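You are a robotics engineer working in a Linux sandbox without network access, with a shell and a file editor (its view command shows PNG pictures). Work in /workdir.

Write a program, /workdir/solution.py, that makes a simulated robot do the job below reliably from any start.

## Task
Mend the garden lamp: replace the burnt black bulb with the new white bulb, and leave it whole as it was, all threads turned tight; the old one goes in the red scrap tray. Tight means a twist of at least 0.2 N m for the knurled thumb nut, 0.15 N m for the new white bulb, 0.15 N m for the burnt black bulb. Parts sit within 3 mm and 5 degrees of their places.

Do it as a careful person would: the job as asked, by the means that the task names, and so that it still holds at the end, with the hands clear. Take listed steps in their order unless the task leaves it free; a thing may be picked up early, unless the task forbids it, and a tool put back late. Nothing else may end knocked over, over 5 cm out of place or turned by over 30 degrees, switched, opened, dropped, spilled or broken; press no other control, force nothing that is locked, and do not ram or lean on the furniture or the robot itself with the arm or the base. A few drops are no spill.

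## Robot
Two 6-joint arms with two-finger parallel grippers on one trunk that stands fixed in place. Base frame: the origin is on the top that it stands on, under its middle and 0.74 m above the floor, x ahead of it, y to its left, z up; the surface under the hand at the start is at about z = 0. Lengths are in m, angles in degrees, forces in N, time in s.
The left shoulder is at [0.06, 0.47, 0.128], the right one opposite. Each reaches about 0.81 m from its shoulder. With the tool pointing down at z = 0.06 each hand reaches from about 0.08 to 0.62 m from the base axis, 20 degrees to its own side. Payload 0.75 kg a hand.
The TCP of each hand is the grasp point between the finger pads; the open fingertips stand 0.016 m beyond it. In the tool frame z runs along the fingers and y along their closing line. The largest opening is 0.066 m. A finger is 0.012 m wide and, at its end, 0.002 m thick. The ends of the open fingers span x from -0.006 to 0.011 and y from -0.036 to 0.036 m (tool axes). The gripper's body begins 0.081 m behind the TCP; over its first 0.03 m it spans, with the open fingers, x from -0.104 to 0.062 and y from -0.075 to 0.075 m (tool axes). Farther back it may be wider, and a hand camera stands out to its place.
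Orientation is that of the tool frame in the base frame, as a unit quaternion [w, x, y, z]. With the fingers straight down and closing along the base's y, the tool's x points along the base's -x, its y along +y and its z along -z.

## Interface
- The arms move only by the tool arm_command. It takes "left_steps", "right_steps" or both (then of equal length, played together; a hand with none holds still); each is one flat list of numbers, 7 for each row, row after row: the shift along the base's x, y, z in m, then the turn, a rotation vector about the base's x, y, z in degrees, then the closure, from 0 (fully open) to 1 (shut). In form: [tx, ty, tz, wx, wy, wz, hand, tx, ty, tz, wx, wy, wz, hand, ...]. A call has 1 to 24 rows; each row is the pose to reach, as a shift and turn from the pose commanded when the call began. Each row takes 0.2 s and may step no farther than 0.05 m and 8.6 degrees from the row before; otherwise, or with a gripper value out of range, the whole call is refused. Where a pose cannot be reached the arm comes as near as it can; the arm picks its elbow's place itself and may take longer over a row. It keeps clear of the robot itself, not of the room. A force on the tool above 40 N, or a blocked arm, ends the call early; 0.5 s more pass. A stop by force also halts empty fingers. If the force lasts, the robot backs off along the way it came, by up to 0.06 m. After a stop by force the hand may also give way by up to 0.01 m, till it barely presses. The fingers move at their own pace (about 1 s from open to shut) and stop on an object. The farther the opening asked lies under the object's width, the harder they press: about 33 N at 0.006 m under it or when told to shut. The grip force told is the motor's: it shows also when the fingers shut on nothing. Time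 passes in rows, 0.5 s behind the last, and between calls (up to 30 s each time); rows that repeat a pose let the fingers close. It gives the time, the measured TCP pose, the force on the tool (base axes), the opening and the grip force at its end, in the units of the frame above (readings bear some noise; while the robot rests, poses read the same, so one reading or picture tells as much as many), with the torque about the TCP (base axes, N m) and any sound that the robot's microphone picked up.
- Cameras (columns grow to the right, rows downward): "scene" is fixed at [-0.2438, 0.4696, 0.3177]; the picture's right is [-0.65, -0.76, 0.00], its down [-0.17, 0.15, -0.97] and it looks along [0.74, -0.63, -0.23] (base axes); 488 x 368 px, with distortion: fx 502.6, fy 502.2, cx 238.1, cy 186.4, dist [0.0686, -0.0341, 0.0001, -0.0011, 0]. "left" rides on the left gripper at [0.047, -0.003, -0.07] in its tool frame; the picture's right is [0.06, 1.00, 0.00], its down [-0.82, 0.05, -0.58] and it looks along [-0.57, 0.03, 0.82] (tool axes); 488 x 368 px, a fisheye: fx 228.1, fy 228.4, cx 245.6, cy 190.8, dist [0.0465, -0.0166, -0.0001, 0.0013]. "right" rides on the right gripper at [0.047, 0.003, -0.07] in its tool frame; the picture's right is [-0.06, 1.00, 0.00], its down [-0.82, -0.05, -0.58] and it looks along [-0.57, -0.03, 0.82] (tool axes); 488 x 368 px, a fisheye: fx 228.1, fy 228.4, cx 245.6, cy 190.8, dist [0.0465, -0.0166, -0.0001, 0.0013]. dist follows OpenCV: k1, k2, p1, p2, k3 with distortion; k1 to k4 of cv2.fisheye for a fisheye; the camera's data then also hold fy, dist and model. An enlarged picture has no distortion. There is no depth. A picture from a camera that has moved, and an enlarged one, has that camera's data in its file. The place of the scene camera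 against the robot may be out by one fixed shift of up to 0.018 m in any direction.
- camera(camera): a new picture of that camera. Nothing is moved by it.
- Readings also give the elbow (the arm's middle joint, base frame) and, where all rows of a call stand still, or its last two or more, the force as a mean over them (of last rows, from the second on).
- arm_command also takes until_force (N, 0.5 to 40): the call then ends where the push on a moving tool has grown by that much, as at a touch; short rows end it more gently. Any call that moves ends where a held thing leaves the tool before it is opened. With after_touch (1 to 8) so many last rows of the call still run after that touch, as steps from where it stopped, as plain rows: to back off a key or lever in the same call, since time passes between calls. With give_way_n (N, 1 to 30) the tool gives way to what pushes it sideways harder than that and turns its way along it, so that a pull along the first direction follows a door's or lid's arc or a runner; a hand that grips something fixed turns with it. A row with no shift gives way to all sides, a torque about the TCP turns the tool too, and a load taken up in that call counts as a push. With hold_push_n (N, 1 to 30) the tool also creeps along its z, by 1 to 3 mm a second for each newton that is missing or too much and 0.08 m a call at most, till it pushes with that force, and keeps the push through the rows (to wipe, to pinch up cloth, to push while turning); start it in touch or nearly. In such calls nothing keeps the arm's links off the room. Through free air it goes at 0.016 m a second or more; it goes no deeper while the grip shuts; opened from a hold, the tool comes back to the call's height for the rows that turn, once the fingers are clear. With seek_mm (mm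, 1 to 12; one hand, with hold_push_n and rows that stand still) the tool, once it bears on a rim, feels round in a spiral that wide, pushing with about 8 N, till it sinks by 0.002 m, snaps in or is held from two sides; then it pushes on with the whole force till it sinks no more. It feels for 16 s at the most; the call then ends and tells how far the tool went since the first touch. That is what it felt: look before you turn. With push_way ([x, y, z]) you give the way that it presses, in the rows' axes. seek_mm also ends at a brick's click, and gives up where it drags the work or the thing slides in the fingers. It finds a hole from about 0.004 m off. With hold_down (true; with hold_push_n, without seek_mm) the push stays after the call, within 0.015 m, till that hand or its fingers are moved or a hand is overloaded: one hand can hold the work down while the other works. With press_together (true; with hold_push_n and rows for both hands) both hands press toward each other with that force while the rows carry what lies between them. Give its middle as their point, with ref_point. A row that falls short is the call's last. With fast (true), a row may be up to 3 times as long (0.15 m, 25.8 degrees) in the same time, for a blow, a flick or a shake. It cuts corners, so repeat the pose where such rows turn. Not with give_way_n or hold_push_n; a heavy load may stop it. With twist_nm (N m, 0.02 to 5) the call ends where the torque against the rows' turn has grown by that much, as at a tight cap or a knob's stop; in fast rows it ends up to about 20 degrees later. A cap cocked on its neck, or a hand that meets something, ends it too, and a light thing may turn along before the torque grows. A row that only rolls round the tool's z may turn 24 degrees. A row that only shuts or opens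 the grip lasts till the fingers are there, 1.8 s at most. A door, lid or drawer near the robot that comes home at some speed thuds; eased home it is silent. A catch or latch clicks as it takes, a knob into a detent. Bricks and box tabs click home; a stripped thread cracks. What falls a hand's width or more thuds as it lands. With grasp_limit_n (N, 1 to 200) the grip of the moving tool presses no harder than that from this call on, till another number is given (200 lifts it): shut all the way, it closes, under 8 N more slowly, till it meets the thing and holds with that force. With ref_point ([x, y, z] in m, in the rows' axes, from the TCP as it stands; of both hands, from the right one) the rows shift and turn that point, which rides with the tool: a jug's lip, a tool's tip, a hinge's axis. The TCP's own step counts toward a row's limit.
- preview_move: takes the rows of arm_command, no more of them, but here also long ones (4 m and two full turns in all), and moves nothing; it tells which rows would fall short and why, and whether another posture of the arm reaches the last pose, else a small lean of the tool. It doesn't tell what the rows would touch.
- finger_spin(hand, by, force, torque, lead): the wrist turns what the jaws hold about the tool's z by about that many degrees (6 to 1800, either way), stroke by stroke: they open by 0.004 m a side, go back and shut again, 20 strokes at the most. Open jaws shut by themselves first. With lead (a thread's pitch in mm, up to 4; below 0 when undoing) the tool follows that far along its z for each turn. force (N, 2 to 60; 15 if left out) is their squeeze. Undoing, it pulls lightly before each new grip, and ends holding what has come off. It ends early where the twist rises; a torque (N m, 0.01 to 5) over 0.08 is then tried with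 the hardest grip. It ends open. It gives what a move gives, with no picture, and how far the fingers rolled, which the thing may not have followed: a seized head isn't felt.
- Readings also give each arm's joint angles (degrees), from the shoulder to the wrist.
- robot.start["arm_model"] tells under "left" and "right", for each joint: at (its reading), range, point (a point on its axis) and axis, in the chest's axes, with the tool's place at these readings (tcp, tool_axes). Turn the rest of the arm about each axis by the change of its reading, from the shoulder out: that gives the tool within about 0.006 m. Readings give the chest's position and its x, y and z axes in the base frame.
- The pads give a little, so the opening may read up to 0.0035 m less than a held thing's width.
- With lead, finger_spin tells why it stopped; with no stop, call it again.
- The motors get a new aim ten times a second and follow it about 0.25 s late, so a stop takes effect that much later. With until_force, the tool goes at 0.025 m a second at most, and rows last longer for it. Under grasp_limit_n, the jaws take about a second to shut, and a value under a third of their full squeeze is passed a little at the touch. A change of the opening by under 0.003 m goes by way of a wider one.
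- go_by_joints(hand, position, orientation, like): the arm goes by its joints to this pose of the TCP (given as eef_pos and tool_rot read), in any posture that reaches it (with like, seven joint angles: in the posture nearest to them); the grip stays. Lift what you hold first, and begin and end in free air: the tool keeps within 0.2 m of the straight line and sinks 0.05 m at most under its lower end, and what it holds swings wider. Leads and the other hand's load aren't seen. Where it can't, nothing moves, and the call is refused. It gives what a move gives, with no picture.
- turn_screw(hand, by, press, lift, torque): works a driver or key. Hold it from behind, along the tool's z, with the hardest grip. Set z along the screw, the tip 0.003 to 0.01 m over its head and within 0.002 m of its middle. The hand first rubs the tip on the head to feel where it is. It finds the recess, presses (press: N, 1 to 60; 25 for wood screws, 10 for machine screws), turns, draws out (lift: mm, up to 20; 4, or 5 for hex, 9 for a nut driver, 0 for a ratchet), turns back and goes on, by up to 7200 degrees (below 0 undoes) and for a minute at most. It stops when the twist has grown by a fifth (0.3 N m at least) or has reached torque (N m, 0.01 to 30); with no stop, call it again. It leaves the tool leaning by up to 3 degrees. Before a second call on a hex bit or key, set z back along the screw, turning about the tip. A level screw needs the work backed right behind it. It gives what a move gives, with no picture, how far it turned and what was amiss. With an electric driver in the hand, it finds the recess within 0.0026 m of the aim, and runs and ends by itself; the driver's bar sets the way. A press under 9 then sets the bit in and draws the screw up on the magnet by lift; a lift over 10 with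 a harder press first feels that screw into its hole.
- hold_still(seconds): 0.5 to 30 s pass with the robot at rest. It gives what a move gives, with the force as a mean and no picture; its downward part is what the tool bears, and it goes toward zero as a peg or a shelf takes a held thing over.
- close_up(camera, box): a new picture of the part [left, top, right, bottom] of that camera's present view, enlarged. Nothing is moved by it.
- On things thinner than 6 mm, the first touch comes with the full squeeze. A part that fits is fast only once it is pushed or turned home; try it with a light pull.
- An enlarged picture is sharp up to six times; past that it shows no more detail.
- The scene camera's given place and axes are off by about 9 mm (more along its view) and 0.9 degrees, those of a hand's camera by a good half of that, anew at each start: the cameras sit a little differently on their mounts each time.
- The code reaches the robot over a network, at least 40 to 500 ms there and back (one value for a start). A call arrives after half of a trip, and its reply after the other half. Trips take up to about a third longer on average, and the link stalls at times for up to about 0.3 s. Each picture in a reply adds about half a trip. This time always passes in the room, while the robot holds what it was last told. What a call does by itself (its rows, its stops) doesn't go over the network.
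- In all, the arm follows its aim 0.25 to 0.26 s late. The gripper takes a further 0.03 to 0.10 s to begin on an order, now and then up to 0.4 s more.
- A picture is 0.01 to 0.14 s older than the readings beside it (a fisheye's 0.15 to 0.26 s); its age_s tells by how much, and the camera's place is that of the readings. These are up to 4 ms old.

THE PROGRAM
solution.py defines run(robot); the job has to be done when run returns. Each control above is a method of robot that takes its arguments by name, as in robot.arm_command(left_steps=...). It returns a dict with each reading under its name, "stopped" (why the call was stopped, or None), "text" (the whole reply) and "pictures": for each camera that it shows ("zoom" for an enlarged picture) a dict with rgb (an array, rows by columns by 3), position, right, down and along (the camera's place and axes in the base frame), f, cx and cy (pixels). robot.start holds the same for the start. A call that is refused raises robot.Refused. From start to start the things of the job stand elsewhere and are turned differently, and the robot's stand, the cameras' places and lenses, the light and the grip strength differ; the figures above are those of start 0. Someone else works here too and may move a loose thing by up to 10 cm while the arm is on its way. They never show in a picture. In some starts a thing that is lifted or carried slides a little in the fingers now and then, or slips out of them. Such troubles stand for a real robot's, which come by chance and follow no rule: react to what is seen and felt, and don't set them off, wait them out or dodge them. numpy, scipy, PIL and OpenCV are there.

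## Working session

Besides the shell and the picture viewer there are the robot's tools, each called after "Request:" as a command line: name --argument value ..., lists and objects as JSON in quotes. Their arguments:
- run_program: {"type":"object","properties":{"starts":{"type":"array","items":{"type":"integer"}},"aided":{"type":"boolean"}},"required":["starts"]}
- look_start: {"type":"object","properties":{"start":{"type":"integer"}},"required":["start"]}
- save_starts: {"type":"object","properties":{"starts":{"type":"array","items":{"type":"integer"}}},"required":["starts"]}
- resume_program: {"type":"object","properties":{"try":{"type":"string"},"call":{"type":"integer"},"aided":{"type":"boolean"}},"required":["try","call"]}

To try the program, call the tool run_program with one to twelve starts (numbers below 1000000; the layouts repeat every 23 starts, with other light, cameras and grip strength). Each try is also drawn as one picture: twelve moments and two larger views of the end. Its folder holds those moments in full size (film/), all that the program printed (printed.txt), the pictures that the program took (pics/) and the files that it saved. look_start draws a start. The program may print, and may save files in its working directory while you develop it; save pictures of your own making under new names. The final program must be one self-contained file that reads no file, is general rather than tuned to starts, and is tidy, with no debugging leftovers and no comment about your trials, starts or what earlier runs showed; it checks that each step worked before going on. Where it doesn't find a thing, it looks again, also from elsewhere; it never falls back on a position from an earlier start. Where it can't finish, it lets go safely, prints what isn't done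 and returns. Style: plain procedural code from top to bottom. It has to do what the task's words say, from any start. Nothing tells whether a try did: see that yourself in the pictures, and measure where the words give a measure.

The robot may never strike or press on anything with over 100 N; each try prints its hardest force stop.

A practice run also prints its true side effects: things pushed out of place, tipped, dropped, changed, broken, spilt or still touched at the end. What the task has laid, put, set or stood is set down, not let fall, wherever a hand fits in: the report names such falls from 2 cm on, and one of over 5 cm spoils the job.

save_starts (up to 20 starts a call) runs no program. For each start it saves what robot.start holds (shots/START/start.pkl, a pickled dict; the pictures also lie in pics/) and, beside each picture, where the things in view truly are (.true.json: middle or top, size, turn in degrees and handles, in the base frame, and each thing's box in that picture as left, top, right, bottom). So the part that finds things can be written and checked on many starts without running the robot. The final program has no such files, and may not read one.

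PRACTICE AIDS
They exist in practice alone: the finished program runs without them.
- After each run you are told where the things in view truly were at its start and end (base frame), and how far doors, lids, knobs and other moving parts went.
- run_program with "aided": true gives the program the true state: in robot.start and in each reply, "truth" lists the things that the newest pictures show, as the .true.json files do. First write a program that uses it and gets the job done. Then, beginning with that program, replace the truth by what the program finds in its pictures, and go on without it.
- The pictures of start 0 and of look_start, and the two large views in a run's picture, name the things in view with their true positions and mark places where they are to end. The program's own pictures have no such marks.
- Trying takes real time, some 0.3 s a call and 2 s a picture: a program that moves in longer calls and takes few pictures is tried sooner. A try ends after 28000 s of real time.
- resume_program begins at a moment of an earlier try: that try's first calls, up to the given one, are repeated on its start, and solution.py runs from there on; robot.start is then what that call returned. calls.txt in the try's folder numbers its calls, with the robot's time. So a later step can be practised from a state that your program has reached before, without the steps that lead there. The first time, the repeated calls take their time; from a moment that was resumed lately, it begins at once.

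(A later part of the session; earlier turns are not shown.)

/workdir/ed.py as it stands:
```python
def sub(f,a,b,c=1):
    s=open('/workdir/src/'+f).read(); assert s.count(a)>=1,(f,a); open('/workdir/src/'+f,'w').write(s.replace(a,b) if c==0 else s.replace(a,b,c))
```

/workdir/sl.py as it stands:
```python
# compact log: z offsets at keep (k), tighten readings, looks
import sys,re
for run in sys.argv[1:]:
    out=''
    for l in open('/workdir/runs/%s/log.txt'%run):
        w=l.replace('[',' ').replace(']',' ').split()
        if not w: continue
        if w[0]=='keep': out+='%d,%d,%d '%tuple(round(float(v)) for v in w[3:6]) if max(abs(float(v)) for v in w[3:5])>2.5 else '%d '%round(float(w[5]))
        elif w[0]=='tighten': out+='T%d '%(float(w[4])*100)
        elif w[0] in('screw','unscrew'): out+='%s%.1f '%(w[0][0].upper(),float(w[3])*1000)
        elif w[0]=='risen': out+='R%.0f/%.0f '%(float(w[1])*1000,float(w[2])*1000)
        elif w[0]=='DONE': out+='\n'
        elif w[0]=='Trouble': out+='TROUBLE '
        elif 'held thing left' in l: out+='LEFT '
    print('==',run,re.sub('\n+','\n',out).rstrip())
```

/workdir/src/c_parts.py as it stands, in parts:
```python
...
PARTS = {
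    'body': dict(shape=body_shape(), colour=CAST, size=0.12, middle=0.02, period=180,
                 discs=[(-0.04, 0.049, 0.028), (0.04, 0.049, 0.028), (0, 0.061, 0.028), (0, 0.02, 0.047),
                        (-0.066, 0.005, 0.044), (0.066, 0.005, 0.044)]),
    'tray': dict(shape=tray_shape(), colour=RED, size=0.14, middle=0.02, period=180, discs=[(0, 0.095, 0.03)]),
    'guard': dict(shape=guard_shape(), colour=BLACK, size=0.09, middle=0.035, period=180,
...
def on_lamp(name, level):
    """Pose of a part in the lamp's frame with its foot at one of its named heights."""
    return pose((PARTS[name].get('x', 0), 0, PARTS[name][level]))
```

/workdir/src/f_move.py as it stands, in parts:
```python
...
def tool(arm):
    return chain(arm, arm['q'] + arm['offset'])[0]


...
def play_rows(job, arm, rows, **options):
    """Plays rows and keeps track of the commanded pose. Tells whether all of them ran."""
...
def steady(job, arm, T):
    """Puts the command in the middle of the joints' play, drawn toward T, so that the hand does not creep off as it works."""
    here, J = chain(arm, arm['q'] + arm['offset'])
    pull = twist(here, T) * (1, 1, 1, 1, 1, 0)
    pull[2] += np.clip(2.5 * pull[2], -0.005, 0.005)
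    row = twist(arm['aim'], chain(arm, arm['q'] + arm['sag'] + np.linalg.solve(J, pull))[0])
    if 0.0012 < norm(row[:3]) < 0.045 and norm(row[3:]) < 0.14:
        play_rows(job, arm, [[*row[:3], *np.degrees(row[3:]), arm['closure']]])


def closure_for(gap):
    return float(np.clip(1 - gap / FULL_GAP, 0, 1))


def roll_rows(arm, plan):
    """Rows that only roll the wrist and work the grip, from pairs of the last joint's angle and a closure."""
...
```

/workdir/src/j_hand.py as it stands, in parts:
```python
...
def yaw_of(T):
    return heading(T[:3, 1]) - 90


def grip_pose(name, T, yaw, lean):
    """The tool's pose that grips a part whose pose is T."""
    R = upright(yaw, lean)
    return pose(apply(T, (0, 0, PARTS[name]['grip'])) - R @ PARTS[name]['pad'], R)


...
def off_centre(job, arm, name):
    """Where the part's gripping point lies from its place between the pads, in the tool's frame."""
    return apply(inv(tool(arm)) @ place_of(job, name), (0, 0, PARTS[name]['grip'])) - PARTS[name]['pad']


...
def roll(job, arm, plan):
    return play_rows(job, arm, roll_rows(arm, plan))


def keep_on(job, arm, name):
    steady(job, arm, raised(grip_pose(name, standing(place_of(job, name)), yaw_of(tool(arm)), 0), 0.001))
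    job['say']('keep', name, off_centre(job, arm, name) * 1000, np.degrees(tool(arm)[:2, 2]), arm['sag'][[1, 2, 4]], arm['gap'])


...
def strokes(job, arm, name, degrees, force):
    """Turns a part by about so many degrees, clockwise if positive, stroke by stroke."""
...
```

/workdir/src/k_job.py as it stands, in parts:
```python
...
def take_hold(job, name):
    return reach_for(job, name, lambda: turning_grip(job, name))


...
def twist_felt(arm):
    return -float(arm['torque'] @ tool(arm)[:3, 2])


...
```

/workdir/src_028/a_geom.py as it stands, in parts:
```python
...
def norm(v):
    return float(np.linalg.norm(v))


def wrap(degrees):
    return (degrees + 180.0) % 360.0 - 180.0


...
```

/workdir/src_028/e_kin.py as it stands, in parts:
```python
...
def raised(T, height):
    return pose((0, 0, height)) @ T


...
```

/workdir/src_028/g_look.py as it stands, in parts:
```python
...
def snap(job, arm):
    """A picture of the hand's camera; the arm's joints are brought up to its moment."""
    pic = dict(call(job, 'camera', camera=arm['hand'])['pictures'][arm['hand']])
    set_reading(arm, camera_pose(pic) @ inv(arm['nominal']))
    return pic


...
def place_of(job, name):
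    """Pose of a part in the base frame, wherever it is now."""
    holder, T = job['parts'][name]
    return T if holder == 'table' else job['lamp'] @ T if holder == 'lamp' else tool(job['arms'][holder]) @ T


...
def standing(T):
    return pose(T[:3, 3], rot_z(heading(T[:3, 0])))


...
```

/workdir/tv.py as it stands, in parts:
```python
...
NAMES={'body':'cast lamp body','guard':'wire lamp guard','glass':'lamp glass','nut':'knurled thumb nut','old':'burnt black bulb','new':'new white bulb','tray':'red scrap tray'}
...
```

```bash
cd /workdir; python3 - <<'E'
from ed import sub
sub('f_move.py',"pull[2] += np.clip(2.5 * pull[2], -0.005, 0.005)","pull[2] += np.sign(pull[2]) * np.clip(2 * (abs(pull[2]) - 0.0015), 0, 0.004)")
sub('j_hand.py',"raised(grip_pose(name, standing(place_of(job, name)), yaw_of(tool(arm)), 0), 0.001))","grip_pose(name, standing(place_of(job, name)), yaw_of(tool(arm)), 0))")
E
cat > exp5.py <<'E'
def true_yaw(job,arm):
    snap(job,arm); R=job['robot'].truth; tcp=tool(arm)[:3,3]
    t=min([t for t in R if t['name']==NAMES['nut'] and 'centre' in t],key=lambda t:norm(t['centre'][:2]-tcp[:2])); b=[t for t in R if t['name']==NAMES['body'] and 'centre' in t][0]
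    return -wrap(t['yaw']-b['yaw'])
def probe(job,name,multi):
    part=PARTS[name]; arm=take_hold(job,name); y0=true_yaw(job,arm)
    strokes(job,arm,name,-190,30); job['parts'][name]='lamp',on_lamp(name,'seat')
    start=arm['window'][0]; end=min(arm['window'][1],start+42); loose=closure_for(part['width']+0.007); shut=closure_for(0.016)
    out='P %s %s win%d y%d:'%(name,arm['hand'],end-start,wrap(true_yaw(job,arm)-y0))
    for limit in (0.1,0.15,0.2,0.25,0.3,0.35,0.4,0.45):
        out+=' [%.2f]'%limit
        for k in range(7 if limit<0.12 else 3):
            keep_on(job,arm,name)
            roll(job,arm,[(arm['q'][5],loose),(start,loose)]); keep_on(job,arm,name)
            plan=[(start,shut),(end,shut)]
            if multi: plan=plan+[(end,shut),(end,loose),(start,loose)]+plan
            ok=play_rows(job,arm,roll_rows(arm,plan),twist_nm=limit); st=job['robot'].last['stopped']
            out+=' %s%d/T%d/y%d/z%.0f'%('' if ok else '*',arm['q'][5]-start,100*twist_felt(arm),wrap(true_yaw(job,arm)-y0),1000*off_centre(job,arm,name)[2])
            if not ok: break
        else:
            if limit>0.12: break
    _print(out); roll(job,arm,[(arm['q'][5],loose),(np.mean(arm['window']),loose)])
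STEPS=[STEPS[0],('probe a',probe,'nut a',0),('probe b',probe,'nut b',1),STEPS[-1]]
E
cat exp5.py full.py > e.py; ./build.sh e.py
```

```text
(no output)
```

Request:
run_program --starts '[13,18,19]' --aided true

```text
start 13: the program ran to its end; ended at 267 s after 179 calls; force stops 0; side effects: none; picture: runs/030_start13/film.png
truly, at the start (base frame, m): cast lamp body middle [0.355, -0.116, 0.024], turned -71.0 degrees; lamp glass middle [0.349, -0.119, 0.064], turned -71.0 degrees; wire lamp guard middle [0.349, -0.119, 0.078], turned -71.0 degrees; new white bulb middle [0.202, -0.046, 0.038], turned 9.0 degrees; knurled thumb nut middle [0.327, -0.057, 0.04], turned -71.0 degrees; knurled thumb nut middle [0.371, -0.182, 0.04], turned -71.0 degrees; burnt black bulb middle [0.349, -0.119, 0.059], turned -71.0 degrees; red scrap tray top [0.32, -0.32, 0.004], turned -90.0 degrees; bulb block middle [0.33, 0.195, 0.014], turned -90.0 degrees; red scrap tray middle [0.32, -0.32, 0.015], turned -90.0 degrees; leaflet middle [0.576, -0.182, 0.133], turned -96.0 degrees; blue cartridge fuse middle [0.38, 0.372, 0.03], turned -90.0 degrees; green cartridge fuse middle [0.38, 0.413, 0.03], turned -90.0 degrees
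truly, at the end (base frame, m): cast lamp body middle [0.354, -0.116, 0.024], turned -69.0 degrees; lamp glass middle [0.348, -0.119, 0.064], turned -69.0 degrees; wire lamp guard middle [0.349, -0.119, 0.078], turned -69.0 degrees; new white bulb middle [0.202, -0.046, 0.038], turned 9.0 degrees; knurled thumb nut middle [0.325, -0.057, 0.04], turned -114.0 degrees; knurled thumb nut middle [0.372, -0.181, 0.04], turned 163.0 degrees; burnt black bulb middle [0.348, -0.119, 0.059], turned -69.0 degrees; red scrap tray top [0.32, -0.32, 0.004], turned -90.0 degrees; porcelain screw cap middle [0.293, 0.443, 0.019], turned -90.0 degrees; porcelain screw cap middle [0.225, 0.477, 0.019], turned -90.0 degrees; porcelain screw cap middle [0.293, 0.511, 0.019], turned -90.0 degrees; grey cartridge fuse middle [0.38, 0.454, 0.03], turned -90.0 degrees; green cartridge fuse middle [0.38, 0.413, 0.03], turned -90.0 degrees; yellow cartridge fuse middle [0.38, 0.495, 0.03], turned -90.0 degrees; blue cartridge fuse middle [0.38, 0.372, 0.03], turned -90.0 degrees; fuse rack middle [0.38, 0.454, 0.015], turned -90.0 degrees
P nut a right win42 y-178: [0.10] 41/T1/y-136/z0 41/T2/y-95/z-0 41/T4/y-53/z-0 41/T3/y-12/z0 40/T16/y29/z0 *14/T-12/y36/z-0 [0.15] *33/T-19/y62/z2 [0.20] *38/T-1/y87/z2 [0.25] 38/T32/y114/z2 *8/T-36/y123/z2 [0.30] *25/T-17/y126/z3 [0.35] 40/T3/y127/z4 39/T12/y127/z4 40/T11/y127/z3
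P nut b right win42 y-147: [0.10] *39/T-2/y-107/z1 [0.15] *39/T0/y-28/z3 [0.20] *23/T-22/y-13/z3 [0.25] *10/T-30/y4/z3 [0.30] *37/T-2/y26/z4 [0.35] 39/T20/y44/z4 39/T22/y45/z4 39/T23/y45/z4
The lamp is mended. #179
steps 4 calls 179 sim 267.3 real 445

start 18: the program ran to its end; ended at 264 s after 192 calls; force stops 0; side effects: none; picture: runs/030_start18/film.png
truly, at the start (base frame, m): cast lamp body middle [0.193, 0.066, 0.024], turned -110.0 degrees; lamp glass middle [0.186, 0.067, 0.064], turned -110.0 degrees; wire lamp guard middle [0.186, 0.067, 0.078], turned -110.0 degrees; new white bulb middle [0.329, -0.082, 0.038], turned -63.0 degrees; knurled thumb nut middle [0.209, 0.129, 0.04], turned -110.0 degrees; knurled thumb nut middle [0.163, 0.005, 0.04], turned -110.0 degrees; burnt black bulb middle [0.186, 0.067, 0.059], turned -110.0 degrees; red scrap tray top [0.32, -0.32, 0.004], turned -90.0 degrees; bulb block middle [0.33, 0.195, 0.014], turned -90.0 degrees; blue cartridge fuse middle [0.38, 0.372, 0.03], turned -90.0 degrees; leaflet middle [0.528, -0.033, 0.133], turned -95.0 degrees; red scrap tray middle [0.32, -0.32, 0.015], turned -90.0 degrees; green cartridge fuse middle [0.38, 0.413, 0.03], turned -90.0 degrees; grey cartridge fuse middle [0.38, 0.454, 0.03], turned -90.0 degrees; porcelain screw cap middle [0.293, 0.443, 0.019], turned -90.0 degrees; fuse rack middle [0.38, 0.454, 0.015], turned -90.0 degrees
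truly, at the end (base frame, m): cast lamp body middle [0.193, 0.066, 0.024], turned -111.0 degrees; lamp glass middle [0.186, 0.067, 0.064], turned -111.0 degrees; wire lamp guard middle [0.186, 0.067, 0.078], turned -111.0 degrees; new white bulb middle [0.329, -0.082, 0.038], turned -63.0 degrees; knurled thumb nut middle [0.21, 0.129, 0.04], turned 118.0 degrees; knurled thumb nut middle [0.163, 0.006, 0.04], turned -159.0 degrees; burnt black bulb middle [0.186, 0.067, 0.059], turned -111.0 degrees; red scrap tray top [0.32, -0.32, 0.004], turned -90.0 degrees; fuse rack middle [0.38, 0.454, 0.015], turned -90.0 degrees; red scrap tray middle [0.32, -0.32, 0.015], turned -90.0 degrees; bulb block middle [0.33, 0.195, 0.014], turned -90.0 degrees; grey wash tub middle [0.195, -0.805, 0.023], turned -90.0 degrees
P nut a left win42 y177: [0.10] 41/T-1/y-144/z1 41/T6/y-103/z1 41/T0/y-62/z1 41/T4/y-22/z1 40/T5/y18/z1 *39/T-3/y58/z1 [0.15] 38/T33/y87/z5 *13/T-27/y96/z5 [0.20] 37/T28/y108/z5 *4/T-26/y118/z5 [0.25] *22/T-10/y129/z5 [0.30] 39/T9/y130/z5 39/T16/y130/z5 39/T15/y131/z5
P nut b right win42 y-149: [0.10] 40/T20/y-67/z2 *5/T-14/y-62/z2 [0.15] *39/T1/y-30/z2 [0.20] 38/T42/y26/z4 *9/T-32/y33/z4 [0.25] *23/T-22/y43/z5 [0.30] *34/T-19/y46/z5 [0.35] 38/T29/y47/z6 38/T35/y47/z6 38/T34/y48/z7
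The lamp is mended. #192
steps 4 calls 192 sim 263.9 real 424

start 19: the program ran to its end; ended at 275 s after 213 calls; force stops 0; side effects: none; picture: runs/030_start19/film.png
truly, at the start (base frame, m): cast lamp body middle [0.376, 0.0, 0.024], turned -154.0 degrees; lamp glass middle [0.372, 0.005, 0.064], turned -154.0 degrees; wire lamp guard middle [0.372, 0.005, 0.078], turned -154.0 degrees; new white bulb middle [0.409, 0.209, 0.038], turned 33.0 degrees; knurled thumb nut middle [0.431, 0.034, 0.04], turned -154.0 degrees; knurled thumb nut middle [0.313, -0.024, 0.04], turned -154.0 degrees; burnt black bulb middle [0.372, 0.005, 0.059], turned -154.0 degrees; red scrap tray top [0.32, -0.32, 0.004], turned -90.0 degrees; bulb block middle [0.33, 0.195, 0.014], turned -90.0 degrees; red scrap tray middle [0.32, -0.32, 0.015], turned -90.0 degrees; blue cartridge fuse middle [0.38, 0.372, 0.03], turned -90.0 degrees; green cartridge fuse middle [0.38, 0.413, 0.03], turned -90.0 degrees; leaflet middle [0.617, -0.159, 0.133], turned -93.0 degrees; porcelain screw cap middle [0.293, 0.443, 0.019], turned -90.0 degrees; grey cartridge fuse middle [0.38, 0.454, 0.03], turned -90.0 degrees; fuse rack middle [0.38, 0.454, 0.015], turned -90.0 degrees
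truly, at the end (base frame, m): cast lamp body middle [0.376, -0.003, 0.024], turned -156.0 degrees; lamp glass middle [0.373, 0.003, 0.064], turned -156.0 degrees; wire lamp guard middle [0.373, 0.003, 0.078], turned -156.0 degrees; new white bulb middle [0.409, 0.209, 0.038], turned 33.0 degrees; knurled thumb nut middle [0.433, 0.03, 0.04], turned 74.0 degrees; knurled thumb nut middle [0.312, -0.024, 0.04], turned 165.0 degrees; burnt black bulb middle [0.373, 0.003, 0.059], turned -156.0 degrees; red scrap tray top [0.32, -0.32, 0.004], turned -90.0 degrees; blue cartridge fuse middle [0.38, 0.372, 0.03], turned -90.0 degrees; fuse rack middle [0.38, 0.454, 0.015], turned -90.0 degrees; red scrap tray middle [0.32, -0.32, 0.015], turned -90.0 degrees; bulb block middle [0.33, 0.195, 0.014], turned -90.0 degrees; grey wash tub middle [0.195, -0.805, 0.023], turned -90.0 degrees
P nut a left win42 y-155: [0.10] 41/T4/y-115/z2 41/T1/y-74/z1 41/T5/y-32/z0 40/T12/y8/z-0 *8/T-7/y17/z-0 [0.15] *10/T-14/y30/z3 [0.20] 39/T30/y59/z3 *17/T-24/y67/z4 [0.25] *10/T-24/y69/z5 [0.30] 38/T32/y86/z6 *36/T-18/y113/z6 [0.35] *14/T-34/y127/z8 [0.40] 38/T20/y130/z9 37/T28/y130/z9 *31/T0/y131/z12 [0.45] 41/T4/y131/z11 41/T0/y131/z11 41/T1/y131/z12
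P nut b left win42 y-151: [0.10] 40/T17/y-83/z1 *6/T-11/y-76/z0 [0.15] *39/T-9/y-36/z-0 [0.20] *12/T-24/y-28/z0 [0.25] *38/T-1/y-4/z1 [0.30] *38/T-2/y24/z3 [0.35] 40/T16/y39/z-1 39/T20/y39/z4 40/T14/y39/z1
The lamp is mended. #213
steps 4 calls 213 sim 274.5 real 455
```

```bash
cd /workdir && ls && wc -l src/*.py
```

```text
__pycache__
ba.py
build.sh
col.py
crop.py
d6_1.pkl
d6_24.pkl
dev.py
devrun.py
e.py
ed.py
exp.py
exp2.py
exp3.py
exp4.py
exp5.py
fing.pkl
full.py
handeye6.pkl
lamp1.pkl
lamp2.pkl
layouts.txt
m.png
model0.py
mont.py
pics
runs
shots
sl.py
solution.py
src
src_028
start0
t1.py
t10.py
t11.py
t12.py
t13.py
t14.py
t15.py
t16.py
t17.py
t2.py
t3.py
t4.py
t5.py
t6.py
t7.py
t8.py
t9.py
tm.py
truth.py
tv.py
v
   92 src/a_geom.py
   60 src/b_mesh.py
   96 src/c_parts.py
  154 src/d_fit.py
   99 src/e_kin.py
  194 src/f_move.py
  156 src/g_look.py
  102 src/h_way.py
  112 src/i_find.py
  308 src/j_hand.py
  209 src/k_job.py
 1582 total
```

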